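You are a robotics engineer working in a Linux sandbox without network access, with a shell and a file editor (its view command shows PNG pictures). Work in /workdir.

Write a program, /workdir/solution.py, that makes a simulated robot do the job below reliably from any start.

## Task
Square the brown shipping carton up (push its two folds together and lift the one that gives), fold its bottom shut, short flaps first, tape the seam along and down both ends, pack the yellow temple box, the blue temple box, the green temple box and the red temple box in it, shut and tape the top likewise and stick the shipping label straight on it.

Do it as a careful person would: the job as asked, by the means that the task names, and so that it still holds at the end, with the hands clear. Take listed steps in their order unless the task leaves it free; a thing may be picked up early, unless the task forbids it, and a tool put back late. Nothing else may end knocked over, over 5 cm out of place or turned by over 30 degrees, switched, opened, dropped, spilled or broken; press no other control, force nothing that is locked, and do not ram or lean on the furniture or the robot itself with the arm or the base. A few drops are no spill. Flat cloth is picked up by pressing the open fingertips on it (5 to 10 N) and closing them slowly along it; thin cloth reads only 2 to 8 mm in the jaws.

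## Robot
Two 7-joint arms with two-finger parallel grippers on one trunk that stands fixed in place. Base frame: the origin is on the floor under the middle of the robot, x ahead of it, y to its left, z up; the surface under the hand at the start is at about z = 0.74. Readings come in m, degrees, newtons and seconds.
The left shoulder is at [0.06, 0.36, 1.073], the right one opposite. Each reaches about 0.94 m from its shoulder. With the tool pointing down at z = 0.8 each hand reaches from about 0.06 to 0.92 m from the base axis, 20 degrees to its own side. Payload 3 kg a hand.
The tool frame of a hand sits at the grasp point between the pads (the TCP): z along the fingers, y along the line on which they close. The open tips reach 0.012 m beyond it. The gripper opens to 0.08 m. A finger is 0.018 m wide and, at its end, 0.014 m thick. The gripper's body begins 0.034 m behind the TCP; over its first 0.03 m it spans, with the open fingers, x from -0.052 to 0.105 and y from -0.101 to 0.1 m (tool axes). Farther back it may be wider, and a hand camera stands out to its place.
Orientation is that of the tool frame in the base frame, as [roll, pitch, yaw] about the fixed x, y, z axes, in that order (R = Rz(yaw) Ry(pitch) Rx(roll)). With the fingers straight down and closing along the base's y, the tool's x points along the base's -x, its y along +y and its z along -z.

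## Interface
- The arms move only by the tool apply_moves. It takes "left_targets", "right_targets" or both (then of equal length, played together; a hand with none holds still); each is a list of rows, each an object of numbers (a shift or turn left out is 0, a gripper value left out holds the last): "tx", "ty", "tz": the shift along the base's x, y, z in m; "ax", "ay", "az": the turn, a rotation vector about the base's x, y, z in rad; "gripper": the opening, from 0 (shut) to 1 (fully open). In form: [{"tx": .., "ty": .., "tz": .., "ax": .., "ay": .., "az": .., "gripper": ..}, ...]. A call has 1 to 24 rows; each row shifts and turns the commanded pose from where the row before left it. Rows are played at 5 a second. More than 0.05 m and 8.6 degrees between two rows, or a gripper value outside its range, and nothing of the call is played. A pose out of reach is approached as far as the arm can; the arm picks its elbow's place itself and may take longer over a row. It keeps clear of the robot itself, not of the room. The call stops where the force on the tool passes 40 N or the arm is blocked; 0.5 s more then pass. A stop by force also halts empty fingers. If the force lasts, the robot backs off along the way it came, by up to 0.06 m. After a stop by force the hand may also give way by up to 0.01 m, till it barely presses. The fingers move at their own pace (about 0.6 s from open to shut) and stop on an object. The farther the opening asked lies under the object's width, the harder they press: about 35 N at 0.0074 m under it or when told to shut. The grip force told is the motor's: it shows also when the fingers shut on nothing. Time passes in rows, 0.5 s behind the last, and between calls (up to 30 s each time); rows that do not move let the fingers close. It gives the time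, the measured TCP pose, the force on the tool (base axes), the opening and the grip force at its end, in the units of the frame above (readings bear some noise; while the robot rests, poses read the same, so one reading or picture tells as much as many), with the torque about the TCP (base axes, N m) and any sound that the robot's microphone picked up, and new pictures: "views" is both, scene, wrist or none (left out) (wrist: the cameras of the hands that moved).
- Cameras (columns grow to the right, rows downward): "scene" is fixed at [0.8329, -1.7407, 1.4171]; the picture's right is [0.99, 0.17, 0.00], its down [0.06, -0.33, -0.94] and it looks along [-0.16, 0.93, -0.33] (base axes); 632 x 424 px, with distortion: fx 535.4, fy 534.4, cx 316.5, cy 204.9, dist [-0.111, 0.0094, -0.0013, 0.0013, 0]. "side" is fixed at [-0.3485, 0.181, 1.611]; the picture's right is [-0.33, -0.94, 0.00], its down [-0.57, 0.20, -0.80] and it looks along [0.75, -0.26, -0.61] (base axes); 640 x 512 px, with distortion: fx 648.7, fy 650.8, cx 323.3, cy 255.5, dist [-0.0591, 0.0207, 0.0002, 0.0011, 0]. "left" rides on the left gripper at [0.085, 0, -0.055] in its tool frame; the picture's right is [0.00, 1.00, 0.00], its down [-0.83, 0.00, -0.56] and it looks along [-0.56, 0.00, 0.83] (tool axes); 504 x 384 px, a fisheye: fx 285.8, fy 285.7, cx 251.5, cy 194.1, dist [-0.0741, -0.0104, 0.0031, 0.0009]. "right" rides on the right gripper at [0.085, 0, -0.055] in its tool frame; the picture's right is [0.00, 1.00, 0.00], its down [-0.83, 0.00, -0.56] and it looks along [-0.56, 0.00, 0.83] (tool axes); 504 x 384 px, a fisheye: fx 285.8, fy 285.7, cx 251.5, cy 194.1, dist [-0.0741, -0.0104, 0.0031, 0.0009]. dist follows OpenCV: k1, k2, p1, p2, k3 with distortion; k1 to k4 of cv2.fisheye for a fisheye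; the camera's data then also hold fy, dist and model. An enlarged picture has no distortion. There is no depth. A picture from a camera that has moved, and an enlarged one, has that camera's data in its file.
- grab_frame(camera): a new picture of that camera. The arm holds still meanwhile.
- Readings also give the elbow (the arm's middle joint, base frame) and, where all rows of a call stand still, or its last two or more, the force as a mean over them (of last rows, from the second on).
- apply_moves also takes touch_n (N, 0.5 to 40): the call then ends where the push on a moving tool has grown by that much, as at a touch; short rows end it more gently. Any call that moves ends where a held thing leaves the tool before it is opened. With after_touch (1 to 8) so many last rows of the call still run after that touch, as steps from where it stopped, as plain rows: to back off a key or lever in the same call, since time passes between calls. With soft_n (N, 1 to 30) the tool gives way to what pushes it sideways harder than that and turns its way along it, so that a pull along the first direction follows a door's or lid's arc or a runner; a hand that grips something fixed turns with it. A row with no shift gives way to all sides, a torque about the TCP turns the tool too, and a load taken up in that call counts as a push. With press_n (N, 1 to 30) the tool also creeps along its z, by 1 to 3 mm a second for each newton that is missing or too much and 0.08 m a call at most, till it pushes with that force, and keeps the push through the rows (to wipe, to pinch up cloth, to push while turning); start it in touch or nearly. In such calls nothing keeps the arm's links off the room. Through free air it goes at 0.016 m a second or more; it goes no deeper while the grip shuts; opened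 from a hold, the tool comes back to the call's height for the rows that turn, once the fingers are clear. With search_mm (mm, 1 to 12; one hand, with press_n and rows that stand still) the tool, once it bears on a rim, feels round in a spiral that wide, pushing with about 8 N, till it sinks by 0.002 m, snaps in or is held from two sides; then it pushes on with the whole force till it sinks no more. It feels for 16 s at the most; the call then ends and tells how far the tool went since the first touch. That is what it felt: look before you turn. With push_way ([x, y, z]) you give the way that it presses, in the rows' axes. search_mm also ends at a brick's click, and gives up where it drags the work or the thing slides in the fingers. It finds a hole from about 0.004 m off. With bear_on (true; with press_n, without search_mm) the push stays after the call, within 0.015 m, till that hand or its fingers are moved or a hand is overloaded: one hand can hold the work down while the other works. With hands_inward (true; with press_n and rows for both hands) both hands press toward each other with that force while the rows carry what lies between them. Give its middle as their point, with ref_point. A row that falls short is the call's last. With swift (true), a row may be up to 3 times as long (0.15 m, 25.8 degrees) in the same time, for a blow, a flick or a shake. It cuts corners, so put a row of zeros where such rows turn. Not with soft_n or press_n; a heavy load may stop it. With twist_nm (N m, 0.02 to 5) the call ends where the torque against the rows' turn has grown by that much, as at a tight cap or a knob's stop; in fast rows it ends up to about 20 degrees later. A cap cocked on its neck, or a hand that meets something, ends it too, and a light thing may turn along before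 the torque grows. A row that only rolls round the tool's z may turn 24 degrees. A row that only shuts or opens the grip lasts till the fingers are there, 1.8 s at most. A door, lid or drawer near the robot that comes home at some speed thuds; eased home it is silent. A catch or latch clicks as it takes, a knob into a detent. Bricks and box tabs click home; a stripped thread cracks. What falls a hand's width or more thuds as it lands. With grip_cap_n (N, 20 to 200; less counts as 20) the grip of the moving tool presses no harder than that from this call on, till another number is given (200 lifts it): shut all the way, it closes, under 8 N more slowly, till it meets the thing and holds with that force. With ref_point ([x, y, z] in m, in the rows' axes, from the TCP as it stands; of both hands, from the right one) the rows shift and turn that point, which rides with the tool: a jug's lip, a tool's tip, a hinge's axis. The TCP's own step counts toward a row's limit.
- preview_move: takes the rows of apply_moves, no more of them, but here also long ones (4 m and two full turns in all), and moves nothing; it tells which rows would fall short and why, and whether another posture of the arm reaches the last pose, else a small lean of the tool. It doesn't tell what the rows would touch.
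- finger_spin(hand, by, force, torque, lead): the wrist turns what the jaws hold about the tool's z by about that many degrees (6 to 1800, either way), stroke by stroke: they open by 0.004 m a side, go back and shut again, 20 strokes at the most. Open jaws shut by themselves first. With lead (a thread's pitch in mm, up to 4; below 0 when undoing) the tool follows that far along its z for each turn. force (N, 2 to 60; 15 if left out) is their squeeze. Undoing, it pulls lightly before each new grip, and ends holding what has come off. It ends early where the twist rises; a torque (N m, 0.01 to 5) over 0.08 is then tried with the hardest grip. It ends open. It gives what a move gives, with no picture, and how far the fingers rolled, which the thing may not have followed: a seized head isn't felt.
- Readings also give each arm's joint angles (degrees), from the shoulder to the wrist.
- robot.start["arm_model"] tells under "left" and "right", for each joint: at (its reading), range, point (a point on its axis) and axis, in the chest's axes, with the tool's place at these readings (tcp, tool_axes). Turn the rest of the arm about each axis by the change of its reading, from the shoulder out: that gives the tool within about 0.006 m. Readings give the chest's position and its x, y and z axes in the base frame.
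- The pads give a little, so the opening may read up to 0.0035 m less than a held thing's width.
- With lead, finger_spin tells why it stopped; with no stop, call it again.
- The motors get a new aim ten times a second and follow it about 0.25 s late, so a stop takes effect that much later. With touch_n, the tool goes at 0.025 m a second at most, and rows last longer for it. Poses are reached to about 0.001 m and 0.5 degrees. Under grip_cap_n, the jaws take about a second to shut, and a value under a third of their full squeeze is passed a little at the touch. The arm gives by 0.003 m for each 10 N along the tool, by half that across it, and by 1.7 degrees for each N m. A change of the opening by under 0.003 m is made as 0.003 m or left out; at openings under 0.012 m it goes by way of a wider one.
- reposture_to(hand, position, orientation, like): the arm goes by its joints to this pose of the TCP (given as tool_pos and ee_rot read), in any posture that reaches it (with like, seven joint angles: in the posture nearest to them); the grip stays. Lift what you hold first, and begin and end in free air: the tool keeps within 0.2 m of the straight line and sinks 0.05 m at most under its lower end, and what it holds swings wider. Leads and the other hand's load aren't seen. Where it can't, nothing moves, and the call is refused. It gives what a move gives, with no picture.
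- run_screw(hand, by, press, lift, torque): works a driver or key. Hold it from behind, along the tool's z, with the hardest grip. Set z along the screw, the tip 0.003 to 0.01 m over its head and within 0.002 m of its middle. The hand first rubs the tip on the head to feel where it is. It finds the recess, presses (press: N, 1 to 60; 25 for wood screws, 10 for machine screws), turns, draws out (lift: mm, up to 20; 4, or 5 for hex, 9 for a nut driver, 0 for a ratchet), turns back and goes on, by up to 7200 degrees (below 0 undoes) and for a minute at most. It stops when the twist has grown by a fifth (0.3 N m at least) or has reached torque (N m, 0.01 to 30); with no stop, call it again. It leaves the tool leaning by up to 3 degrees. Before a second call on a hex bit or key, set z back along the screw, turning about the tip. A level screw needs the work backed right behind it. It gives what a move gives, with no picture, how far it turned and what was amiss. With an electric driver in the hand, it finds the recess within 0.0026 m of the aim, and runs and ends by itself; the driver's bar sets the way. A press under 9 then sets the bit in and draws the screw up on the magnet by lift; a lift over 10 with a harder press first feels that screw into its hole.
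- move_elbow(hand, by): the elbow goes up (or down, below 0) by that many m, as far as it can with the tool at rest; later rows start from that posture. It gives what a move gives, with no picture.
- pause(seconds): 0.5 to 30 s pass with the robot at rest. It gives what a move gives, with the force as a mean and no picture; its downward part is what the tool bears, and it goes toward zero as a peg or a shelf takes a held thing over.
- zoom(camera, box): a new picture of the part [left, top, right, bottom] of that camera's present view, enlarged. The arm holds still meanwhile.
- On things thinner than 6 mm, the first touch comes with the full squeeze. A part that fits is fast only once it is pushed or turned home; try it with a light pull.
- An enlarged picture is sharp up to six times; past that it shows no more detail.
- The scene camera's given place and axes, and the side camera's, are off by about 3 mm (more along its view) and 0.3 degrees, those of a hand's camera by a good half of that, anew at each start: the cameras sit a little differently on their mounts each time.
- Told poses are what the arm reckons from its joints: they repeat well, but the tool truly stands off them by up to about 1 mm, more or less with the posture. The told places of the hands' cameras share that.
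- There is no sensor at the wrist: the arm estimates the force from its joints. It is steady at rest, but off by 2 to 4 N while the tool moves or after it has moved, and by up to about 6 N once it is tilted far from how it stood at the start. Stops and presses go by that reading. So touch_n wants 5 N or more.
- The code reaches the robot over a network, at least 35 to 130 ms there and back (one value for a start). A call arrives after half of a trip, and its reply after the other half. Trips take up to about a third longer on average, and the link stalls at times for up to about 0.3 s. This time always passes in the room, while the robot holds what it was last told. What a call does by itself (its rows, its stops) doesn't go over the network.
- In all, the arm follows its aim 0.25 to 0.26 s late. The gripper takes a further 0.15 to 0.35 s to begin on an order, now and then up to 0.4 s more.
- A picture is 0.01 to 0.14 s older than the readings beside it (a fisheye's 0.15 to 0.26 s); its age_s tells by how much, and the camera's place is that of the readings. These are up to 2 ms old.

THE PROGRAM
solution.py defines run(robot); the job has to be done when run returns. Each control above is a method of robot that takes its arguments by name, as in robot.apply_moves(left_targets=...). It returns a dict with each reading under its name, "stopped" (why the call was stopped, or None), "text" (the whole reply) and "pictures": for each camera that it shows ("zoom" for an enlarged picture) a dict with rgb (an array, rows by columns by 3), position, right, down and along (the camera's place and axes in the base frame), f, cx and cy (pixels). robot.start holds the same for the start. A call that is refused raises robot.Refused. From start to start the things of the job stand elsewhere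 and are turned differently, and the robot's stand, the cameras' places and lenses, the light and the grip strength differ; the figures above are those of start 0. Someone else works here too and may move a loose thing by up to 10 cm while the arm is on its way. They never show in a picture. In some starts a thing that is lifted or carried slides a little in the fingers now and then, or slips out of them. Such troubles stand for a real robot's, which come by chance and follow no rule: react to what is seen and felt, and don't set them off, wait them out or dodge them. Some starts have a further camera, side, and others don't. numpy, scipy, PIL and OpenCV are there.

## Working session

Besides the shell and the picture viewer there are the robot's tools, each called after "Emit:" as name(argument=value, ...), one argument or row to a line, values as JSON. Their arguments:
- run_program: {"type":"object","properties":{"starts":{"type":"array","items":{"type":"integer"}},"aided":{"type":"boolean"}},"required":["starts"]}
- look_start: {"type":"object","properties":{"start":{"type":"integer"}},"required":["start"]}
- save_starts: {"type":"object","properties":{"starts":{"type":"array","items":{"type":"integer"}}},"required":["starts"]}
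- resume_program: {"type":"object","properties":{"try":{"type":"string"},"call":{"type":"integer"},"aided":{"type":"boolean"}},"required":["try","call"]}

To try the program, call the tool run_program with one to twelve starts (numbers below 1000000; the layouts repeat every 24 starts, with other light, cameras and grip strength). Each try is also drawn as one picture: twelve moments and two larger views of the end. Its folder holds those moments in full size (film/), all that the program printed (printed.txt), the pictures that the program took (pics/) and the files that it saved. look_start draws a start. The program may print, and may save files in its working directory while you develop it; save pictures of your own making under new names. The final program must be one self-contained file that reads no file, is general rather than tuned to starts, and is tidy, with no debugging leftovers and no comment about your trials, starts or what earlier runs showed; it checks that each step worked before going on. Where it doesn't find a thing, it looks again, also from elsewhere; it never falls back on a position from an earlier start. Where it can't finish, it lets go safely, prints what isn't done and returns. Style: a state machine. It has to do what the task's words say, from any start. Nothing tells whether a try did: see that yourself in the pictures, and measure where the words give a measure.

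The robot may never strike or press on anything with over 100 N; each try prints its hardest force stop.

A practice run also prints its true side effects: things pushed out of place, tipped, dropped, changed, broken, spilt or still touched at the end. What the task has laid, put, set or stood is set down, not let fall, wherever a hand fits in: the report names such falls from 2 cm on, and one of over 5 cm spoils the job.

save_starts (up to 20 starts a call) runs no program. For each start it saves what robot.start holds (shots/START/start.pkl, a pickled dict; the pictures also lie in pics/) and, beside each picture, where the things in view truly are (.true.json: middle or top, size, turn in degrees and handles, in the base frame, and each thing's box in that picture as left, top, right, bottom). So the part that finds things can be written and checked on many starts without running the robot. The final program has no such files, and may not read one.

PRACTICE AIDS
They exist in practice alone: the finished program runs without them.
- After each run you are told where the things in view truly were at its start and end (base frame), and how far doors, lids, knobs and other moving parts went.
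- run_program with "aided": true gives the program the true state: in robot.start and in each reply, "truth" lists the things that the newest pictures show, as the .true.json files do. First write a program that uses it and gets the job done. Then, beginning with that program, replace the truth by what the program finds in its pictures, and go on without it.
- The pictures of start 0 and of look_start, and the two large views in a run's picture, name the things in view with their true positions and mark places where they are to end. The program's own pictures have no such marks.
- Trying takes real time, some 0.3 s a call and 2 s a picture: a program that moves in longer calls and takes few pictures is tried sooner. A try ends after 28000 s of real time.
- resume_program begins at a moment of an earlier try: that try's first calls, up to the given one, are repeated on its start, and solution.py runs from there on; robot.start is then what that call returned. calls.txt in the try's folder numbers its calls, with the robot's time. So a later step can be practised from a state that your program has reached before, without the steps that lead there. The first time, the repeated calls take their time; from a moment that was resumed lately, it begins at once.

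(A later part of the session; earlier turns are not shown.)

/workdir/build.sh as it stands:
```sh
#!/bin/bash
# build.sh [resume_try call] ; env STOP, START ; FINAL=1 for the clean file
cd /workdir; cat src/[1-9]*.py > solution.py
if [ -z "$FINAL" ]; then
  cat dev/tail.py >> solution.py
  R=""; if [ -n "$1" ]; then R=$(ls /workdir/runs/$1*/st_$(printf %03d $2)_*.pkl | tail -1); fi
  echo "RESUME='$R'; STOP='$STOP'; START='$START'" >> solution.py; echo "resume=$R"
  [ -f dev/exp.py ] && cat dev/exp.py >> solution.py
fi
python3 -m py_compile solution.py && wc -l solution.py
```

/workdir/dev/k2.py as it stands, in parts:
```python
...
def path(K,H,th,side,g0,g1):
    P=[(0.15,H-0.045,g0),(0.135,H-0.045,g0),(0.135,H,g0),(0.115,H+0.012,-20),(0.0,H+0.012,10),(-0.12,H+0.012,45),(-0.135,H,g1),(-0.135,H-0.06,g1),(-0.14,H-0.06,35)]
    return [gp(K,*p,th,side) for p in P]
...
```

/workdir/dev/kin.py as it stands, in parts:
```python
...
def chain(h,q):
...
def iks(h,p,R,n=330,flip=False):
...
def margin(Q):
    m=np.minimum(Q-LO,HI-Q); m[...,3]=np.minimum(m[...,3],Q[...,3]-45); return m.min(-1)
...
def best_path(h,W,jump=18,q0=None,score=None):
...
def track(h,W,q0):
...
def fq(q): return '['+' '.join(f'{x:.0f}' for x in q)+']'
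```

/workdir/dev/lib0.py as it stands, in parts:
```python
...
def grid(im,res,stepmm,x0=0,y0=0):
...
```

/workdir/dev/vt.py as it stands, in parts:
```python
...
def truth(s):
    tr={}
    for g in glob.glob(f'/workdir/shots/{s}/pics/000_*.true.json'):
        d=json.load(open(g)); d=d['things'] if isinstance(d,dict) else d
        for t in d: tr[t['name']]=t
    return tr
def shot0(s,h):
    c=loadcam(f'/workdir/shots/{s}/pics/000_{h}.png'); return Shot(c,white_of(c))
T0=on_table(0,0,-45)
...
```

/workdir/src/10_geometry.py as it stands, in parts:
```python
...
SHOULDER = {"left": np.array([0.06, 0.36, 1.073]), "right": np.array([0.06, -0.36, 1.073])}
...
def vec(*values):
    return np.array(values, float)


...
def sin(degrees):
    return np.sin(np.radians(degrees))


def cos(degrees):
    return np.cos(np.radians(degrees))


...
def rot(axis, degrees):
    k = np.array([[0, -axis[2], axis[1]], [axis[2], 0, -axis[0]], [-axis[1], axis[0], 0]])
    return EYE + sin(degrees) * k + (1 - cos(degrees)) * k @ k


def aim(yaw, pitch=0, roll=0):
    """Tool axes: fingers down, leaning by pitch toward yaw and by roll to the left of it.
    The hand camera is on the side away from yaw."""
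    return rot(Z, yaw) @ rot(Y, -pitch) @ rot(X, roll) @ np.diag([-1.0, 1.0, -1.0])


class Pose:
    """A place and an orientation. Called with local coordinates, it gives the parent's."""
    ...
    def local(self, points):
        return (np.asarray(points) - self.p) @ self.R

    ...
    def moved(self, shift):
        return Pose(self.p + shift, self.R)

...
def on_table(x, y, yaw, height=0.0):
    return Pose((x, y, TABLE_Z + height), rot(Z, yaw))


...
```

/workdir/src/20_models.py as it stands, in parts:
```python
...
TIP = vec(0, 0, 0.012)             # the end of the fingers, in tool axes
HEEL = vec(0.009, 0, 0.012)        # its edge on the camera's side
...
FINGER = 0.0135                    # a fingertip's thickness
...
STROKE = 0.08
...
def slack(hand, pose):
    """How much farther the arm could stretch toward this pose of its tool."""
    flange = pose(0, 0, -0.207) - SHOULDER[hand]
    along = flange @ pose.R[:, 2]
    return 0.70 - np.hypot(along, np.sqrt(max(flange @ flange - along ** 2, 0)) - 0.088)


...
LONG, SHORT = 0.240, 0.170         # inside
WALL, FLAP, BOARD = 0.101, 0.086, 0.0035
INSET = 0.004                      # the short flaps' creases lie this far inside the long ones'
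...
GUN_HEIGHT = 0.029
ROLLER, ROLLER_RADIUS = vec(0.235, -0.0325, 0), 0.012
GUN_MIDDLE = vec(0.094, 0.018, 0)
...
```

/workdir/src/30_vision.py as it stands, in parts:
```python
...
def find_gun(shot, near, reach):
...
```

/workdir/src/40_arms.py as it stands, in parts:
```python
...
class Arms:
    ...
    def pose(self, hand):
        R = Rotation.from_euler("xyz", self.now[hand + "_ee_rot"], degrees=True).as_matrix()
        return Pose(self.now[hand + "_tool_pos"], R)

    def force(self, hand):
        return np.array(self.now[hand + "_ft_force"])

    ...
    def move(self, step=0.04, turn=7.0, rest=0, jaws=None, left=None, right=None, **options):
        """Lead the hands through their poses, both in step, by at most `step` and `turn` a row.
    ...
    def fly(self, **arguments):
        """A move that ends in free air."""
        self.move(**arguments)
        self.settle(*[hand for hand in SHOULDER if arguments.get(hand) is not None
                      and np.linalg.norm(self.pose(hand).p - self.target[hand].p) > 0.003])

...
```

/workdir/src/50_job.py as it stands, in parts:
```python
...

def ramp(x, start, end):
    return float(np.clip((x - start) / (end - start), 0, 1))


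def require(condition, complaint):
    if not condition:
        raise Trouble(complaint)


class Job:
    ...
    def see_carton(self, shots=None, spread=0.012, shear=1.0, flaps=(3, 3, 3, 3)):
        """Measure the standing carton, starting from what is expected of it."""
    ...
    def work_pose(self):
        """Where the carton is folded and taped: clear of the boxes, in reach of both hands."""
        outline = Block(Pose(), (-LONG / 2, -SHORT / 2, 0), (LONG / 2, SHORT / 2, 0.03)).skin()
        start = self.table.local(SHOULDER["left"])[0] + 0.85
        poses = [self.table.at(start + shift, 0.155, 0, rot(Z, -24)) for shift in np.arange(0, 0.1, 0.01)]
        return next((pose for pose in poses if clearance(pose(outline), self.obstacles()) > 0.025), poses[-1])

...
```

```bash
cd /workdir; python3 - <<'E'
p='src/50_job.py'; s=open(p).read()
s=s.replace("self.table.at(start + shift, 0.155, 0, rot(Z, -24))","self.table.at(start + shift, 0.138, 0, rot(Z, -20))")
s=s.replace('''def ramp(x, start, end):''','''PARKED = {"left": Pose((0.34, 0.24, 1.12), aim(-45)), "right": Pose((0.50, -0.50, 1.12), aim(20))}
NEAR, RIGHT, FAR, LEFT = range(4)


def ramp(x, start, end):''')
s=s.rstrip()+'''

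    # ---- folding

    def fold_short_flaps(self):
        """Lead each short flap in by its rim, so far that it stays nearly shut."""
        arms = self.arms
        for side, flap in ((1, RIGHT), (-1, LEFT)):
            carton = self.carton
            if carton.flaps[flap] > 62:
                continue

            def pressing(angle):
                reach, out = (FLAP - 0.002, 0.008) if angle <= 90 else (0.059, -FINGER)
                return carton.pose.at(side * (LONG / 2 + 0.0015 - reach * sin(angle) + out), 0.029,
                                      carton.crease - INSET + reach * cos(angle) + 0.002 * sin(angle), aim(90), TIP)

            first = carton.flaps[flap]
            arms.fly(left=PARKED["left"], right=pressing(first).moved(Z * (0.12 - FLAP * cos(first))),
                     jaws={"right": 0}, rest=1)
            arms.move(right=[pressing(first).moved(Z * 0.008), pressing(first)], step=0.006)
            arms.move(right=[pressing(a) for a in (8, 16, 24, 35, 45, 55, 65, 78, 90, 100, 110, 120, 130, 138)
                             if a > first], step=0.009)
            arms.move(right=[pressing(a) for a in (120, 100, 90)], step=0.02)
            arms.fly(right=[pressing(90).moved(Z * 0.05), pressing(90).moved(Z * 0.14)])
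            carton.flaps[flap] = 72
            self.see_carton(flaps=[10 if i == flap else 3 for i in range(4)])
            require(self.carton.flaps[flap] > 62, "a short flap did not stay down")
        return "fold_long_flaps"

    def fold_long_flaps(self):
        """Hold the short flaps down, fold the long ones over them and keep the seam shut."""
        arms, carton = self.arms, self.carton
        at, crease, hinge = carton.pose.at, carton.crease, SHORT / 2 + BOARD / 2

        def pushing_far(angle):
            return at(-0.102, hinge - 0.058 * sin(angle) + 0.002 * cos(angle) + FINGER,
                      crease + 0.058 * cos(angle) + 0.002 * sin(angle), aim(0, 55), HEEL)

        def pressing_near(angle):
            return at(0.01, (FLAP - 0.002) * sin(angle) - hinge - 0.004,
                      crease + (FLAP - 0.002) * cos(angle) + 0.002 * sin(angle), aim(90), TIP)

        hold = at(0, -0.04, crease - 0.006, aim(90), TIP)
        arms.fly(right=hold.moved(Z * 0.125), left=at(-0.26, 0.06, crease + 0.15, aim(0, 45)),
                 jaws={"right": STROKE, "left": 0}, rest=1)
        arms.move(right=hold.moved(Z * 0.04), step=0.02)
        arms.move(right=hold, step=0.008)
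        arms.move(left=[at(-0.17, 0.108, crease + 0.08, aim(0, 55), HEEL), pushing_far(-6)], step=0.025)
        arms.move(left=[pushing_far(a) for a in (0, 10, 20, 30, 45, 60, 75, 90)]
                  + [at(-0.102, 0.0425, crease - 0.0025, aim(0, 55), HEEL)], step=0.008)
        require(arms.force("left")[2] < 20, "the far flap does not go down")
        arms.fly(right=hold.moved(Z * 0.125), step=0.03)
        arms.move(right=[pressing_near(0).moved(Z * 0.035), pressing_near(0).moved(Z * 0.008)],
                  jaws={"right": 0}, step=0.015, rest=2)
        arms.move(right=[pressing_near(a) for a in (0, 8, 16, 24, 35, 45, 55, 65, 78, 90)]
                  + [at(0.01, 0, crease - 0.001, aim(90), TIP)], step=0.007)
        arms.move(left=[at(-0.102, 0.04, crease + 0.028, aim(0, 55), HEEL), self.holding_seam(0.03)],
                  jaws={"left": 0.048}, step=0.015, rest=2)
        arms.move(left=self.holding_seam(-0.005), step=0.007)
        arms.fly(right=at(0.03, 0, crease + 0.12, aim(90)))
        carton.flaps[:] = 90
        return "take_gun"

    def holding_seam(self, height):
        """The left hand's open fingers on both long flaps, at their left end."""
        return self.carton.pose.at(-0.1, 0, self.carton.crease + height, aim(0, 50), HEEL)
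'''
open(p,'w').write(s)
E
./build.sh 038 31
```

```text
resume=/workdir/runs/038_start3/st_031_square.pkl
969 solution.py
```

Emit:
resume_program(
  try="038_start3",
  call=31,
  aided=true,
)

```text
start 3: the program ran to its end; ended at 149 s after 41 calls; force stops 0; side effects: ship carton back bottom is still touched; ship carton front bottom is still touched; picture: runs/039_start3/film.png
truly, at the start (base frame, m): brown shipping carton middle [0.645, -0.168, 0.742], turned -45.0 degrees; yellow temple box middle [0.457, -0.094, 0.757], turned 47.0 degrees; brown shipping carton inside top [0.613, -0.2, 0.828], turned -45.0 degrees; blue temple box middle [0.401, -0.038, 0.757], turned 43.0 degrees; green temple box middle [0.564, 0.012, 0.757], turned 46.0 degrees; red temple box middle [0.507, 0.068, 0.757], turned 43.0 degrees; shipping label middle [0.634, 0.139, 0.815], turned -45.0 degrees; label feeder middle [0.653, 0.158, 0.777], turned -45.0 degrees; brown shipping carton left bottom flap middle [0.556, -0.207, 0.749], turned to 0.0 degrees (shut 90.0, open 0.0); brown shipping carton front bottom flap middle [0.578, -0.235, 0.742], turned to 0.0 degrees (shut 90.0, open 0.0); brown shipping carton left wall middle [0.62, -0.144, 0.749], turned to 2.0 degrees (shut 90.0, open 0.0); brown shipping carton back bottom flap middle [0.699, -0.355, 0.752], turned to 0.0 degrees (shut 90.0, open 0.0); brown shipping carton left top flap middle [0.684, -0.08, 0.749], turned to 0.0 degrees (shut 90.0, open 0.0); brown shipping carton front top flap middle [0.711, -0.102, 0.742], turned to 0.0 degrees (shut 90.0, open 0.0); brown shipping carton right bottom flap middle [0.726, -0.377, 0.745], turned to -0.0 degrees (shut 90.0, open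 0.0); brown shipping carton back wall middle [0.765, -0.289, 0.752], turned to 178.0 degrees (shut 90.0, open 0.0)
truly, at the end (base frame, m): brown shipping carton middle [0.579, -0.273, 0.876], turned -65.0 degrees; yellow temple box middle [0.457, -0.094, 0.757], turned 47.0 degrees; brown shipping carton inside top [0.657, -0.237, 0.921], turned -65.0 degrees; blue temple box middle [0.401, -0.038, 0.757], turned 43.0 degrees; green temple box middle [0.564, 0.012, 0.757], turned 46.0 degrees; red temple box middle [0.507, 0.068, 0.757], turned 43.0 degrees; shipping label middle [0.634, 0.139, 0.815], turned -45.0 degrees; brown shipping carton left bottom flap middle [0.624, -0.169, 0.923], turned to 90.0 degrees (shut 90.0, open 0.0); brown shipping carton left wall middle [0.607, -0.129, 0.876], turned to 87.8 degrees (shut 90.0, open 0.0); brown shipping carton front bottom flap middle [0.618, -0.255, 0.927], turned to 90.3 degrees (shut 90.0, open 0.0); brown shipping carton back bottom flap middle [0.7, -0.224, 0.927], turned to 90.1 degrees (shut 90.0, open 0.0); brown shipping carton right bottom flap middle [0.693, -0.31, 0.923], turned to 90.0 degrees (shut 90.0, open 0.0); brown shipping carton back wall middle [0.739, -0.206, 0.876], turned to 92.2 degrees (shut 90.0, open 0.0); brown shipping carton left top flap middle [0.607, -0.128, 0.786], turned to -1.2 degrees (shut 90.0, open 0.0); brown shipping carton right wall middle [0.71, -0.35, 0.876], turned to 87.8 degrees (shut 90.0, open 0.0); brown shipping carton front top flap middle [0.577, -0.274, 0.783], turned to -1.8 degrees (shut 90.0, open 0.0)
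truly, parts that move: brown shipping carton left bottom flap turns from 90 (shut) to 0 (open) degrees: 0 at the start, -0.3 to 130.2 on the way, 90 at the end; brown shipping carton front bottom flap turns from 90 (shut) to 0 (open) degrees: 0 at the start, -1.2 to 90.3 on the way, 90.3 at the end; brown shipping carton left wall turns from 90 (shut) to 0 (open) degrees: 2 at the start, 2 to 132 on the way, 87.8 at the end; brown shipping carton back bottom flap turns from 90 (shut) to 0 (open) degrees: 0 at the start, -12.8 to 90.3 on the way, 90.1 at the end; brown shipping carton left top flap turns from 90 (shut) to 0 (open) degrees: 0 at the start, -1.3 to 0 on the way, -1.2 at the end; brown shipping carton front top flap turns from 90 (shut) to 0 (open) degrees: 0 at the start, -1.9 to 2.2 on the way, -1.8 at the end; brown shipping carton right bottom flap turns from 90 (shut) to 0 (open) degrees: -0 at the start, -0.2 to 131.1 on the way, 90 at the end; brown shipping carton back wall turns from 90 (shut) to 0 (open) degrees: 178 at the start, 48 to 178 on the way, 92.2 at the end
31 square t=55 real=0
  42 see d[-2 2] y-65.7 sh87 fl[1 -0 2 3] s0.67 err[4 -1] 0.7 Lw88 
42 fold_short_flaps t=80 real=33
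  51 see d[8 -2] y-66.5 sh88 fl[-0 72 1 3] s0.68 err[3 -1] 0.5 Lw88 Rb67 
  60 see d[-13 5] y-65.8 sh88 fl[-2 72 1 71] s0.68 err[2 -2] -0.2 Lb67 Lw88 Rb67 
60 fold_long_flaps t=119 real=70
72 end take_gun real=99
```

```bash
cd /workdir/dev; cat > g1.py <<'E'
exec(open('/workdir/dev/vt.py').read())
import kin
def M(h,p):
    Q=kin.iks(h,p.p,p.R); Q=Q[np.abs(Q[:,0])<110]
    return (kin.margin(Q).max(),Q[kin.margin(Q).argmax()]) if len(Q) else (-99,None)
def guns():
    for s in range(24):
        t=truth(s); g=[v for k,v in t.items() if 'gun' in k]
        if g: yield s,on_table(*g[0]['handles'][0][:2],g[0]['yaw'],GUN_HEIGHT)
if __name__=='__main__':
  for s,G in guns():
    o=f"{s:2d} r{np.linalg.norm((G.p-SHOULDER['right'])[:2]):.3f} T{T0.local(G.p)[:2].round(2)} "
    for dy in(0,-10,-20,-30):
        H=G.at(*GUN_MIDDLE,rot(Z,dy),GUN_MIDDLE)
        o+=f"| {dy}: "+' '.join(f"{slack('right',H.at(-0.048,0,0.004,aim(180,-p)))*1000:.0f}" for p in(40,55))+f" pick{slack('right',H.at(0.034,0,0.004,aim(180,-30)))*1000:.0f} "
    print(o)
  for p,a,dy in((55,-0.048,-20),(30,0.034,-30)):
    P=G.at(*GUN_MIDDLE,rot(Z,dy),GUN_MIDDLE).at(a,0,0.004,aim(180,-p))
    for d in(0.03,0,-0.02,-0.04,-0.06,-0.08): m,q=M('right',P.moved(X*d)); print(p,d,round(slack('right',P.moved(X*d)),3),round(m),q is not None and kin.fq(q))
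E
python3 g1.py
```

```text
Traceback (most recent call last):
  File "/workdir/dev/g1.py", line 18, in <module>
    P=G.at(*GUN_MIDDLE,rot(Z,dy),GUN_MIDDLE).at(a,0,0.004,aim(180,-p))
      ^
NameError: name 'G' is not defined
```

```bash
cd /workdir/dev; python3 - <<'E'
import pickle
d=pickle.load(open('lay.pkl','rb')); print(type(d), len(d)); x=d[3]; print(x if not isinstance(x,dict) else {k:str(v)[:120] for k,v in x.items()})
exec(open('vt.py').read()); print(list(truth(3))[-8:], list(truth(0))[-8:])
E
```

```text
<class 'dict'> 24
((np.float64(0.6447875215684785), np.float64(-0.16857678987530406), np.float64(-44.960758258684024)), (np.float64(0.9333513556193733), np.float64(-0.5438234318924344), np.float64(70.6656834918215)))
['brown shipping carton left bottom flap', 'brown shipping carton front bottom flap', 'brown shipping carton left wall', 'brown shipping carton back bottom flap', 'brown shipping carton left top flap', 'brown shipping carton front top flap', 'brown shipping carton right bottom flap', 'brown shipping carton back wall'] ['label feeder', 'brown shipping carton front bottom flap', 'brown shipping carton left wall', 'brown shipping carton left top flap', 'brown shipping carton back bottom flap', 'brown shipping carton front top flap', 'brown shipping carton back wall', 'brown shipping carton right bottom flap']
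```

```bash
cd /workdir/dev; python3 - <<'E'
s=open('g1.py').read()
a=s.index('def guns():'); b=s.index("if __name__")
s=s[:a]+'''def guns():
    if not os.path.exists('/workdir/dev/guns.pkl'):
        o={}
        for s in range(24):
            g=find_gun(shot0(s,'right'),T0(1.03,0.3,0),0.3)
            if g: o[s]=(g.p[0],g.p[1],g.yaw)
        pickle.dump(o,open('/workdir/dev/guns.pkl','wb'))
    for s,g in pickle.load(open('/workdir/dev/guns.pkl','rb')).items(): yield s,on_table(*g[:2],55,GUN_HEIGHT)
'''+s[b:]
open('g1.py','w').write(s)
E
python3 g1.py
```

```text
Traceback (most recent call last):
  File "/workdir/dev/g1.py", line 22, in <module>
    P=G.at(*GUN_MIDDLE,rot(Z,dy),GUN_MIDDLE).at(a,0,0.004,aim(180,-p))
      ^
NameError: name 'G' is not defined
```

```bash
cd /workdir/dev; rm guns.pkl; python3 - <<'E'
s=open('g1.py').read()
a=s.index('def guns():'); b=s.index("if __name__")
s=s[:a]+'''def guns():
    for s,(c,g) in sorted(pickle.load(open('/workdir/dev/lay.pkl','rb')).items()): yield s,on_table(g[0]-0.027,g[1]+0.008,55,GUN_HEIGHT)
'''+s[b:]
open('g1.py','w').write(s)
E
python3 g1.py
```

```text
 0 r0.840 T[1.02 0.21] | 0: -22 -25 pick-43 | -10: 21 23 pick-18 | -20: 60 65 pick4 | -30: 92 100 pick23 
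 1 r0.830 T[1.04 0.15] | 0: -26 -32 pick-37 | -10: 18 18 pick-12 | -20: 59 63 pick11 | -30: 95 102 pick32 
 2 r0.835 T[0.99 0.25] | 0: -9 -11 pick-35 | -10: 33 36 pick-11 | -20: 70 76 pick10 | -30: 101 108 pick28 
 3 r0.864 T[1.02 0.26] | 0: -38 -39 pick-64 | -10: 4 8 pick-40 | -20: 42 48 pick-19 | -30: 72 80 pick-1 
 4 r0.811 T[1.  0.2] | 0: 6 2 pick-14 | -10: 49 50 pick10 | -20: 87 92 pick32 | -30: 120 127 pick51 
 5 r0.837 T[1.   0.25] | 0: -11 -13 pick-37 | -10: 31 34 pick-13 | -20: 68 75 pick8 | -30: 99 106 pick26 
 6 r1.080 T[1.16 0.44] | 0: -236 -233 pick-273 | -10: -196 -188 pick-250 | -20: -161 -151 pick-229 | -30: -132 -122 pick-213 
 7 r0.914 T[1.06 0.3 ] | 0: -84 -84 pick-112 | -10: -42 -38 pick-89 | -20: -5 2 pick-67 | -30: 25 34 pick-50 
 8 r0.862 T[1.05 0.2 ] | 0: -48 -52 pick-66 | -10: -4 -3 pick-41 | -20: 35 41 pick-18 | -30: 69 77 pick1 
 9 r0.801 T[0.99 0.2 ] | 0: 16 12 pick-4 | -10: 59 60 pick20 | -20: 97 102 pick42 | -30: 130 137 pick61 
10 r0.840 T[1.   0.25] | 0: -14 -16 pick-40 | -10: 28 31 pick-16 | -20: 65 71 pick5 | -30: 96 103 pick23 
11 r0.833 T[0.99 0.24] | 0: -7 -9 pick-33 | -10: 35 37 pick-9 | -20: 72 78 pick12 | -30: 102 110 pick30 
12 r0.839 T[1.   0.25] | 0: -12 -14 pick-39 | -10: 30 33 pick-15 | -20: 67 73 pick6 | -30: 97 105 pick24 Traceback (most recent call last):
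  File "/workdir/dev/g1.py", line 9, in <module>
    for s,G in guns():
               ~~~~^^
  File "/workdir/dev/g1.py", line 7, in guns
    for s,(c,g) in sorted(pickle.load(open('/workdir/dev/lay.pkl','rb')).items()): yield s,on_table(g[0]-0.027,g[1]+0.008,55,GUN_HEIGHT)
                                                                                                    ~^^^
TypeError: 'NoneType' object is not subscriptable
```

```bash
cd /workdir/dev; cat > g2.py <<'E'
exec(open('/workdir/dev/g1.py').read().split("if __name__")[0])
def W(ps): return [(p.p,p.R) for p in ps]
def show_path(h,ps,q0=None,n=8):
    m,P=kin.best_path(h,W(ps),q0=q0)
    print(' best',round(m), P if isinstance(P,str) else ' '.join(kin.fq(q) for q in P[np.linspace(0,len(P)-1,n).astype(int)])); return P
def trk(h,ps,q0,n=8):
    m,P=kin.track(h,W(ps),q0); print(' track',round(m),len(P),' '.join(kin.fq(q) for q in P[np.linspace(0,len(P)-1,n).astype(int)]) if len(P) else ''); return P
GRIP=Pose((0.034,0,0.004),aim(180,-29))
def gun_at(K,u,z,g,v=0):
    return K.at(u,v,z,np.column_stack([vec(sin(g),0,-cos(g)),vec(cos(g),0,sin(g)),-Y]),ROLLER)@GRIP
if __name__=='__main__':
  for hp in((1.02,0.26),(1.08,0.2),(1.03,0.16)):
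    G=on_table(*T0(*hp,0)[:2],55,GUN_HEIGHT); print(hp,np.linalg.norm((G.p-SHOULDER['right'])[:2]).round(3))
    for dy in(-20,-27,-35):
        H=G.at(0.16,0.03,0,rot(Z,dy),(0.16,0.03,0)); o=f' {dy}'
        for P in(G.at(-0.045,0.02,0.004,aim(180+dy,-42)),H@GRIP,G.at(-0.045,0.02,0.004,aim(dy,36))):
            m,q=M('right',P); o+=f" | s{slack('right',P)*1000:.0f} m{m:.0f} {kin.fq(q) if q is not None else ''}"
        print(o)
E
python3 g2.py
```

```text
(1.02, 0.26) 0.864
 -20 | s16 m18 [-38 74 33 63 14 29 101] | s2 m8 [-11 72 -1 53 35 39 110] | s11 m15 [-37 75 34 60 0 32 -67]
 -27 | s24 m21 [-31 70 23 66 31 23 98] | s21 m15 [11 74 -36 60 76 45 104] | s19 m20 [-37 73 32 65 1 25 -60]
 -35 | s32 m22 [-24 67 14 67 47 19 97] | s39 m20 [-42 78 49 70 -56 29 -189] | s26 m23 [-35 71 29 68 -1 19 -50]
(1.08, 0.2) 0.885
 -20 | s-16 m-8 [-39 87 40 37 1 44 103] | s-20 m-99  | s-20 m-99 
 -27 | s-6 m4 [-42 83 40 49 -1 33 110] | s0 m7 [-15 73 -2 52 36 39 112] | s-11 m-1 [-38 82 33 44 -0 38 -65]
 -35 | s3 m10 [-36 77 27 55 19 25 109] | s21 m12 [17 87 -64 60 103 57 107] | s-2 m7 [-38 79 31 52 -1 30 -56]
(1.03, 0.16) 0.822
 -20 | s42 m29 [-48 68 32 74 21 29 90] | s41 m26 [-13 62 -6 71 48 38 93] | s38 m28 [-50 70 37 73 0 30 -74]
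 -27 | s52 m32 [-42 64 25 77 36 24 87] | s62 m30 [8 65 -35 76 80 45 89] | s48 m32 [-47 67 33 77 7 24 -71]
 -35 | s62 m33 [-35 61 18 78 50 20 85] | s83 m25 [24 74 -55 82 100 52 94] | s57 m35 [-43 64 27 80 15 17 -68]
```

```bash
cd /workdir; sed -n '/^def run/,$p' runs/029_start3/solution.py; cut -c1-200 runs/029_start3/printed.txt | head -50
```

```text
def run(robot):
    b=Bot(robot)
    K=Fr(Fr((0.6716,-0.2381,0.74),-46)(0.0,-0.002,0),-44.7)
    at,th=A(0.033,0,0.011),56
    G=lambda u,z,g: gunpose(K,u,0,z,g,at,th)
    def see(u,z,c='scene'):
        cam=b.pic(c); zoom_at(b,c,cam,K(u,0,z),80)
    b.go(left=(b.cmd['left'][0]-Z*0.007,None),hold=2); rep(b,K,'press')
    for u,z in((0.119,0.135),(0.110,0.135),(0.104,0.135),(0.104,0.15),(0.104,0.165),(0.104,0.18),(0.104,0.188)):
        b.go(right=G(u,z,-15),step=0.004,hold=3,views='scene'); rep(b,K,(u,z),['right']); print(b.last['right_moment'])
    for u,z in((0.108,0.194),(0.10,0.196),(0.07,0.196)):
        b.go(right=G(u,z,-15),step=0.004,hold=3,views='scene'); rep(b,K,(u,z),['right'])
    b.go(right=[G(0.04,0.196,0),G(0.02,0.196,10)],step=0.006,hold=2,views='scene'); rep(b,K,'top'); see(0.1,0.17,'side')
    p,R=b.cmd['left']
    b.go(left=[(p+Z*0.02,R),(K(-0.35,0.15,0.40),R),(A(0.4,0.3,1.15),R)],views='scene'); rep(b,K,'leftoff')
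    for u,z,g in((0.02,0.196,35),(0.02,0.196,60),(-0.03,0.196,60),(-0.03,0.196,75),(-0.08,0.196,75)):
        b.go(right=G(u,z,g),step=0.006,ang=4,hold=2,views='scene'); rep(b,K,(u,z,g),['right']); print(b.joints('right'))
    see(-0.08,0.19)
press t=167.8 C[-3 -87 136] y-0 t90 Kb90 Fb90 Lb90 Lw88 Rb90 |l[-107 5 203] F[-3 -1 18] w48 ERR6|r[244 -10 316] F[1 -1 -5] w22
(0.119, 0.135) t=171.2 C[-3 -87 136] y-0 t90 Kb90 Fb90 Lb90 Lw88 Rb90 Rw88 |r[204 -11 323] F[4 -2 -4] w23
[-0.54, -0.61, -0.27]
(0.11, 0.135) t=173.0 C[-3 -87 136] y-0 t90 Kb90 Fb90 Lb90 Lw88 Rb90 Rw88 |r[195 -11 323] F[6 -2 -4] w24
[-0.5, -0.58, -0.11]
(0.104, 0.135) t=174.6 C[-3 -87 136] y-0 t90 Kb90 Fb90 Lb90 Lw88 Rb90 Rw88 |r[190 -11 323] F[5 -2 -4] w24
[-0.57, -0.62, -0.13]
(0.104, 0.15) <rip> t=176.6 C[-3 -87 136] y-0 t90 Kb90 Fb90 Lb90 Lw88 Rb90 |r[189 -10 337] F[6 -1 -4] w25
[-0.72, -0.39, -0.19]
(0.104, 0.165) <rip> t=178.6 C[-3 -87 136] y-0 t90 Kb90 Fb90 Lb90 Lw88 Rb90 |r[189 -11 352] F[4 -1 -6] w25
[-0.66, -0.59, -0.36]
(0.104, 0.18) t=180.6 C[-3 -87 136] y-0 t90 Kb90 Fb90 Lb90 Lw88 Rb90 |r[189 -11 367] F[4 -1 -5] w25
[-0.61, -0.5, -0.32]
(0.104, 0.188) <rip> t=182.2 C[-3 -87 136] y-0 t90 Kb90 Fb90 Lb90 Lw88 Rb90 |r[189 -11 375] F[6 -2 -5] w25
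[-0.49, -0.29, -0.12]
(0.108, 0.194) t=183.8 C[-3 -87 136] y-0 t90 Kb90 Fb90 Lb90 Lw88 Rb90 |r[191 -11 381] F[3 -0 -3] w25
(0.1, 0.196) t=185.6 C[-3 -87 136] y-0 t90 Kb90 Fb90 Lb90 Lw88 Rb90 |r[185 -11 383] F[6 -1 -3] w25
(0.07, 0.196) t=188.4 C[-4 -86 136] y-0 t90 Kb90 Fb90 Lb90 Lw88 Rb90 |r[156 -12 383] F[5 -3 -4] w29
top <rip, rip> t=194.7 C[-3 -87 136] y-0 t90 Kb90 Fb90 Lb90 Lw88 Rb90 |l[-107 5 203] F[-2 -0 18] w48 ERR6|r[16 -10 405] F[2 1 4] w22 ERR5
leftoff t=198.7 C[-4 -87 136] y-0 t90 Kb90 Fb90 Lb90 Lw88 Rb90 Rw88 |l[-572 193 406] F[-1 1 -1] w48 ERR4|r[17 -10 405] F[3 1 4] w22 ERR5
(0.02, 0.196, 35) t=202.7 C[-3 -88 136] y-0 t90 Kb90 Fb90 Lb90 Lw88 Rb90 Rw88 |r[-70 -10 382] F[2 1 4] w22
[-42.9 -18.9  63.1 140.8  30.    2.5 119.8]
(0.02, 0.196, 60) t=206.7 C[-4 -89 136] y-0 t90 Kb90 Fb90 Lb90 Lw88 Rb90 Rw88 |r[-139 -10 325] F[1 2 0] w22
[-62.8 -33.7 101.3 145.8  56.3 -24.1 106.8]
(-0.03, 0.196, 60) <rip, rip> t=209.5 C[-4 -89 136] y-0 t90 Kb90 Fb90 Lb90 Lw88 Rb90 |r[-189 -10 325] F[1 2 0] w22
[-51.9 -46.5  97.3 145.8  67.9 -14.  106.5]
(-0.03, 0.196, 75) t=212.3 C[-4 -89 136] y-0 t90 Kb90 Fb90 Lb90 Lw88 Rb90 |r[-216 -10 278] F[0 2 -0] w22
[-56.3 -63.1 111.3 143.4  78.1 -22.1 107.5]
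(-0.08, 0.196, 75) <rip> t=215.2 C[-4 -89 136] y-0 t90 Kb90 Fb90 Lb90 Lw88 Rb90 |r[-266 -9 279] F[-0 3 1] w22
[-53.1 -62.7 112.4 132.7 111.5 -24.5  74. ]
```

```bash
cd /workdir/dev; cat > g3.py <<'E'
exec(open('/workdir/dev/g2.py').read().split("if __name__")[0])
GRIP=Pose((0.045,0,0.004),aim(180,-29))
def tape(K,H,g0,g1):
    return [gun_at(K,*p) for p in((0.16,H+0.08,g0+15),(0.15,H-0.058,g0),(0.13,H-0.058,g0),(0.13,H,g0),(0.115,H+0.01,-35),(0.06,H+0.01,0),(0.0,H+0.01,10),(-0.11,H+0.01,50),(-0.11,H+0.01,g1),(-0.133,H,g1),(-0.133,H-0.058,g1),(-0.18,H+0.08,60))]
if __name__=='__main__':
  for edge in(0.152,0.05):
    for uc in(0.64,0.70):
        K=T0.at(uc,edge+0.138,0,rot(Z,-20)); print(edge,uc,[ (g,round(slack('right',gun_at(K,0.15,0.13,g))*1000),round(slack('right',gun_at(K,0.15,0.05,g))*1000)) for g in(-35,-45,-55,-65)])
        for H,g1 in((0.189,85),(0.106,78)):
            ps=tape(K,H,-45,g1); P=show_path('right',ps,n=6)
            if not isinstance(P,str): trk('right',ps,P[0],6)
E
python3 g3.py
```

```text
Traceback (most recent call last):
  File "/workdir/dev/g3.py", line 1, in <module>
    exec(open('/workdir/dev/g2.py').read().split("if __name__")[0])
    ~~~~^^^^^^^^^^^^^^^^^^^^^^^^^^^^^^^^^^^^^^^^^^^^^^^^^^^^^^^^^^^
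  File "<string>", line 1
    exec(open('/workdir/dev/g1.py').read().split("
                                                 ^
SyntaxError: unterminated string literal (detected at line 1)
```

```bash
cd /workdir/dev; cat > plan.py <<'E'
exec(open('/workdir/dev/vt.py').read())
import kin
fq=kin.fq
def M(h,p):
    Q=kin.iks(h,p.p,p.R); Q=Q[np.abs(Q[:,0])<110]
    return (kin.margin(Q).max(),Q[kin.margin(Q).argmax()]) if len(Q) else (-99,None)
def W(ps): return [(p.p,p.R) for p in ps]
def show_path(h,ps,q0=None,n=8):
    m,P=kin.best_path(h,W(ps),q0=q0)
    print(' best',round(m), P if isinstance(P,str) else ' '.join(fq(q) for q in P[np.linspace(0,len(P)-1,n).astype(int)])); return P
def trk(h,ps,q0,n=8):
    m,P=kin.track(h,W(ps),q0); print(' track',round(m),len(P),' '.join(fq(q) for q in P[np.linspace(0,len(P)-1,n).astype(int)]) if len(P) else ''); return P
def links(h,q):
    P=kin.chain(h,q)[0][0]; f=P[5]+(P[6]-P[5])*0.45; P=np.vstack([P[:6],f])
    return np.vstack([np.linspace(a,b,8) for a,b in zip(P[:-1],P[1:])])
def gap(ql,qr):
    from scipy.spatial.distance import cdist
    return cdist(links('left',ql),links('right',qr)).min()-0.13
E
sed -i '1d' g3.py; sed -i '1i exec(open("/workdir/dev/plan.py").read())\ndef gun_at(K,u,z,g,v=0): return K.at(u,v,z,np.column_stack([vec(sin(g),0,-cos(g)),vec(cos(g),0,sin(g)),-Y]),ROLLER)@GRIP' g3.py; python3 g3.py
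```

```text
0.152 0.64 [(-35, 144, 139), (-45, 118, 110), (-55, 95, 82), (-65, 73, 56)]
 best 38 [-79 44 77 102 25 30 -47] [-77 59 73 102 24 29 -47] [-85 56 91 125 -101 16 42] [-84 16 116 136 -122 37 79] [-68 -34 120 128 -102 49 73] [-43 -42 80 129 -74 15 60]
 track 0 91 [-79 44 77 102 25 30 -48] [-76 56 71 102 30 30 -51] [-85 29 98 135 29 -13 -61] [-66 -27 107 141 47 -30 -49] [-49 -99 103 135 19 -2 1] [-46 -62 82 136 -19 -0 20]
 best 24 [-80 57 78 106 9 22 -45] [-76 74 71 102 12 24 -49] [-82 68 84 123 -115 17 45] [-63 42 92 140 -138 52 77] [-4 45 59 132 -138 98 60] [-22 25 80 132 -118 74 66]
 track -2 42 [-80 58 78 106 9 22 -44] [-76 71 72 102 9 23 -48] [-76 75 71 102 10 24 -48] [-79 62 77 117 8 9 -49] [-76 45 79 134 7 -14 -51] [-61 27 77 143 16 -33 -51]
0.152 0.7 [(-35, 88, 84), (-45, 62, 54), (-55, 37, 26), (-65, 16, 0)]
 best 35 [-70 49 69 86 19 37 -45] [-69 63 69 87 19 37 -44] [-80 47 81 118 -80 4 25] [-73 27 100 133 -128 39 72] [21 20 29 132 -126 76 64] [-49 24 100 130 -117 65 56]
 track -2 49 [-70 49 70 86 19 37 -44] [-67 62 65 84 22 37 -49] [-69 59 67 89 24 36 -47] [-76 44 78 113 23 12 -57] [-78 28 88 130 23 -11 -59] [-45 11 72 138 36 -33 -65]
 best 22 [-69 54 67 91 21 31 -52] [-65 70 61 85 25 35 -55] [-75 58 73 114 -99 4 35] [-65 44 87 135 -142 46 74] [-8 41 56 133 -141 90 62] [-27 17 75 132 -121 62 69]
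 track -2 44 [-69 54 67 91 22 31 -53] [-65 67 62 84 23 34 -56] [-66 69 63 85 24 35 -54] [-72 57 71 107 23 15 -61] [-71 44 78 127 20 -13 -67] [-53 28 68 138 15 -33 -55]
0.05 0.64 [(-35, 174, 170), (-45, 144, 136), (-55, 117, 105), (-65, 94, 76)]
 best 24 [83 -45 -95 109 23 36 -50] [87 -61 -102 110 18 35 -46] [72 -48 -83 139 -83 3 25] [22 -23 2 149 -129 21 94] [-40 -45 97 146 -98 38 81] [-20 -48 61 146 -78 13 62]
 track -2 48 [83 -45 -95 109 23 36 -51] [90 -56 -107 107 25 36 -55] [89 -54 -105 109 28 37 -53] [75 -44 -83 133 28 12 -64] [66 -36 -62 150 26 -11 -64] [52 -18 -28 160 30 -33 -55]
 best 20 [84 -60 -96 114 5 28 -45] [90 -74 -108 109 7 30 -49] [79 -69 -94 135 -106 13 31] [74 -24 -55 153 -143 36 97] [89 17 -30 146 -112 68 86] [80 -11 -24 149 -109 61 75]
 track -2 42 [84 -60 -97 114 5 28 -46] [89 -71 -106 109 6 30 -50] [90 -74 -108 109 8 30 -50] [84 -63 -99 126 5 15 -51] [81 -49 -91 145 1 -10 -53] [85 -31 -82 158 6 -32 -50]
0.05 0.7 [(-35, 115, 111), (-45, 85, 78), (-55, 58, 47), (-65, 35, 19)]
 best 24 [95 -45 -107 94 24 43 -51] [99 -57 -112 94 26 44 -50] [79 -56 -88 132 -74 8 10] [42 -20 -26 145 -137 22 92] [-51 -31 101 147 -113 49 85] [-32 -48 61 142 -100 5 81]
 track -2 49 [95 -45 -107 94 25 43 -52] [100 -59 -114 92 24 43 -53] [97 -56 -111 96 26 42 -52] [83 -44 -93 122 26 18 -64] [73 -35 -71 142 26 -8 -68] [62 -15 -45 156 20 -33 -55]
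 best 17 [-84 53 72 98 21 36 -56] [-79 69 64 93 21 40 -56] [-95 61 79 128 -87 4 15] [-89 54 99 151 -147 47 67] [-28 44 70 152 -146 101 62] [-51 66 101 155 -142 98 47]
 track -2 43 [-84 52 72 98 22 37 -57] [-79 66 65 92 19 39 -57] [-79 69 65 93 20 39 -56] [-89 57 76 116 19 20 -63] [-94 49 87 137 15 -6 -69] [-88 39 93 151 17 -31 -69]
```

```bash
cd /workdir/dev; cat > g4.py <<'E'
exec(open('/workdir/dev/g3.py').read().split("if __name__")[0])
from multiprocessing import Pool
def job(a):
    edge,uc,H,g1=a; K=T0.at(uc,edge+0.138,0,rot(Z,-20)); ps=tape(K,H,-48,g1)[1:]
    Q=kin.iks('right',ps[0].p,ps[0].R); Q=Q[(np.abs(Q[:,0])<110)&(Q[:,1]>0)]; o=f'{a}\n'
    for q7 in range(-60,101,20):
        c=Q[np.abs(Q[:,6]-q7)<1.5]
        for q in c[np.unique(np.round(c[:,4]/60),return_index=True)[1]]:
            m,P=kin.track('right',W(ps),q); el=kin.chain('right',q)[0][0,2]
            if m>0: o+=f"  {fq(q)} elbow z{el[2]:.2f} m{m:.0f} minq6 {np.abs(P[:,5]).min():.0f} mid {fq(P[len(P)//2])} end {fq(P[-12])}\n"
    return o
with Pool(4) as p: print(''.join(p.map(job,[(e,0.66,H,g) for e in(0.152,0.05) for H,g in((0.189,85),(0.106,78))])))
E
nproc; python3 g4.py
```

```text
2
(0.152, 0.66, 0.189, 85)
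  [20 69 -71 89 134 102 -61] elbow z1.16 m0 minq6 1 mid [114 99 -99 136 127 46 -80] end [127 90 -86 135 -32 -6 44]
  [-74 74 73 92 7 33 -41] elbow z1.14 m0 minq6 1 mid [-74 -15 105 143 31 -31 -42] end [-53 -90 94 135 -32 -6 44]
  [-77 94 86 90 -31 36 -19] elbow z1.05 m0 minq6 1 mid [-68 -34 86 145 -11 -28 6] end [-53 -90 94 135 -32 -6 44]
  [-77 92 84 91 -27 36 -21] elbow z1.06 m0 minq6 1 mid [-68 -35 85 145 -14 -28 9] end [-53 -90 94 135 -32 -6 44]
(0.152, 0.66, 0.106, 78)
  [20 83 -73 87 147 105 -61] elbow z1.09 m0 minq6 1 mid [112 98 -90 137 141 46 -85] end [113 89 -58 109 114 -24 -89]
  [21 86 -76 87 151 106 -59] elbow z1.07 m0 minq6 1 mid [112 98 -90 137 141 46 -85] end [113 89 -58 109 114 -24 -89]
(0.05, 0.66, 0.189, 85)
  [17 78 -81 96 141 118 -61] elbow z1.13 m0 minq6 0 mid [125 99 -101 154 129 51 -87] end [136 89 -67 135 118 -12 -91]
(0.05, 0.66, 0.106, 78)
```

```bash
cd /workdir/dev; cat > g5.py <<'E'
exec(open('/workdir/dev/g3.py').read().split("if __name__")[0])
import matplotlib; matplotlib.use('Agg'); import matplotlib.pyplot as plt
fig,ax=plt.subplots(4,7,figsize=(18,10))
for r,(edge,H) in enumerate(((0.152,0.189),(0.152,0.106),(0.05,0.189),(0.05,0.106))):
    K=T0.at(0.66,edge+0.138,0,rot(Z,-20))
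    for c,(u,z,g) in enumerate(((0.13,H-0.058,-48),(0.115,H+.01,-35),(0.09,H+.01,-5),(0.02,H+.01,5),(-0.03,H+.01,25),(-0.11,H+.01,45),(-0.133,H-0.058,82))):
        p=gun_at(K,u,z,g); Q=kin.iks('right',p.p,p.R,n=1500); Q=Q[(Q[:,1]>0)]
        P=kin.chain('right',Q)[0]; S=P[:,0]; d=P[:,4]-S; d/=np.linalg.norm(d,axis=1)[:,None]; up=Z-d*d[:,2:]; up/=np.linalg.norm(up,axis=1)[:,None]; rt=np.cross(d,up)
        e=P[:,2]-S; sw=np.degrees(np.arctan2((e*rt).sum(1),(e*up).sum(1)))
        a=ax[r,c]; a.scatter(sw,Q[:,4],c=Q[:,5],cmap='coolwarm',vmin=-35,vmax=35,s=6); a.set_xlim(-100,100); a.set_ylim(-170,170); a.grid(); a.set_title(f'e{edge} H{H} u{u} g{g}',fontsize=9)
plt.tight_layout(); plt.savefig('m.png',dpi=85)
E
python3 g5.py
```

```text
Traceback (most recent call last):
  File "/workdir/dev/g5.py", line 2, in <module>
    import matplotlib; matplotlib.use('Agg'); import matplotlib.pyplot as plt
    ^^^^^^^^^^^^^^^^^
ModuleNotFoundError: No module named 'matplotlib'
```

View /workdir/dev/m.png

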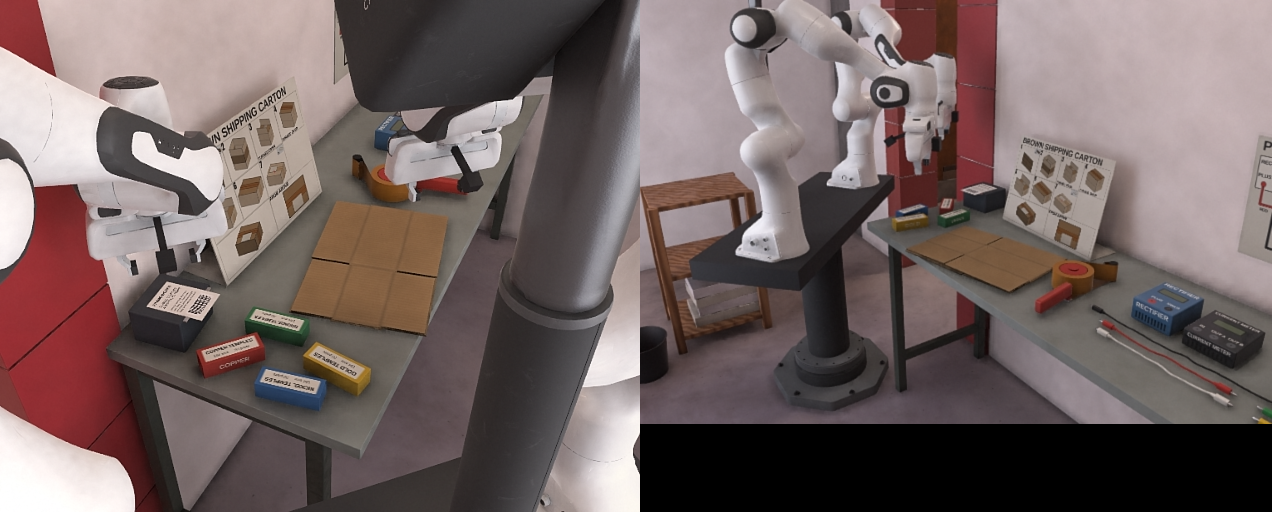

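```bash
cd /workdir/dev; cat >> plan.py <<'E'
def swivel(h,Q):
    P=kin.chain(h,Q)[0]; S=P[:,0]; d=P[:,4]-S; d/=np.linalg.norm(d,axis=1)[:,None]; up=Z-d*d[:,2:]; up/=np.linalg.norm(up,axis=1)[:,None]
    e=P[:,2]-S; return np.degrees(np.arctan2((e*np.cross(d,up)).sum(1),(e*up).sum(1)))
def manifold(h,p,title):
    im=np.full((230,220,3),255,np.uint8); Q=kin.iks(h,p.p,p.R,n=1500); Q=Q[Q[:,1]>0]
    for x in(-50,0,50): cv2.line(im,(110+x,0),(110+x,230),(200,200,200))
    for y in(-90,0,90): cv2.line(im,(0,int(120-y*.6)),(220,int(120-y*.6)),(200,200,200))
    if len(Q):
        for s,q in zip(swivel(h,Q),Q):
            k=min(abs(q[5])/25,1); cv2.circle(im,(int(110+s),int(120-q[4]*.6)),2,(0,int(200*(1-k)),255) if q[5]>0 else (255,int(200*(1-k)),0),-1)
    cv2.putText(im,title,(2,12),0,0.4,(0,0,0)); cv2.rectangle(im,(0,0),(219,229),(0,0,0)); return im
E
cat > g5.py <<'E'
exec(open('/workdir/dev/g3.py').read().split("if __name__")[0])
rows=[]
for r,(edge,H) in enumerate(((0.152,0.189),(0.152,0.106),(0.05,0.189),(0.05,0.106))):
    K=T0.at(0.66,edge+0.138,0,rot(Z,-20))
    rows.append(np.hstack([manifold('right',gun_at(K,u,z,g),f'e{edge} H{H} u{u} g{g}') for u,z,g in((0.13,H-0.058,-48),(0.115,H+.01,-35),(0.09,H+.01,-5),(0.02,H+.01,5),(-0.03,H+.01,25),(-0.11,H+.01,45),(-0.133,H-0.058,82))]))
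cv2.imwrite('m.png',np.vstack(rows))
E
python3 g5.py
```

```text
(no output)
```

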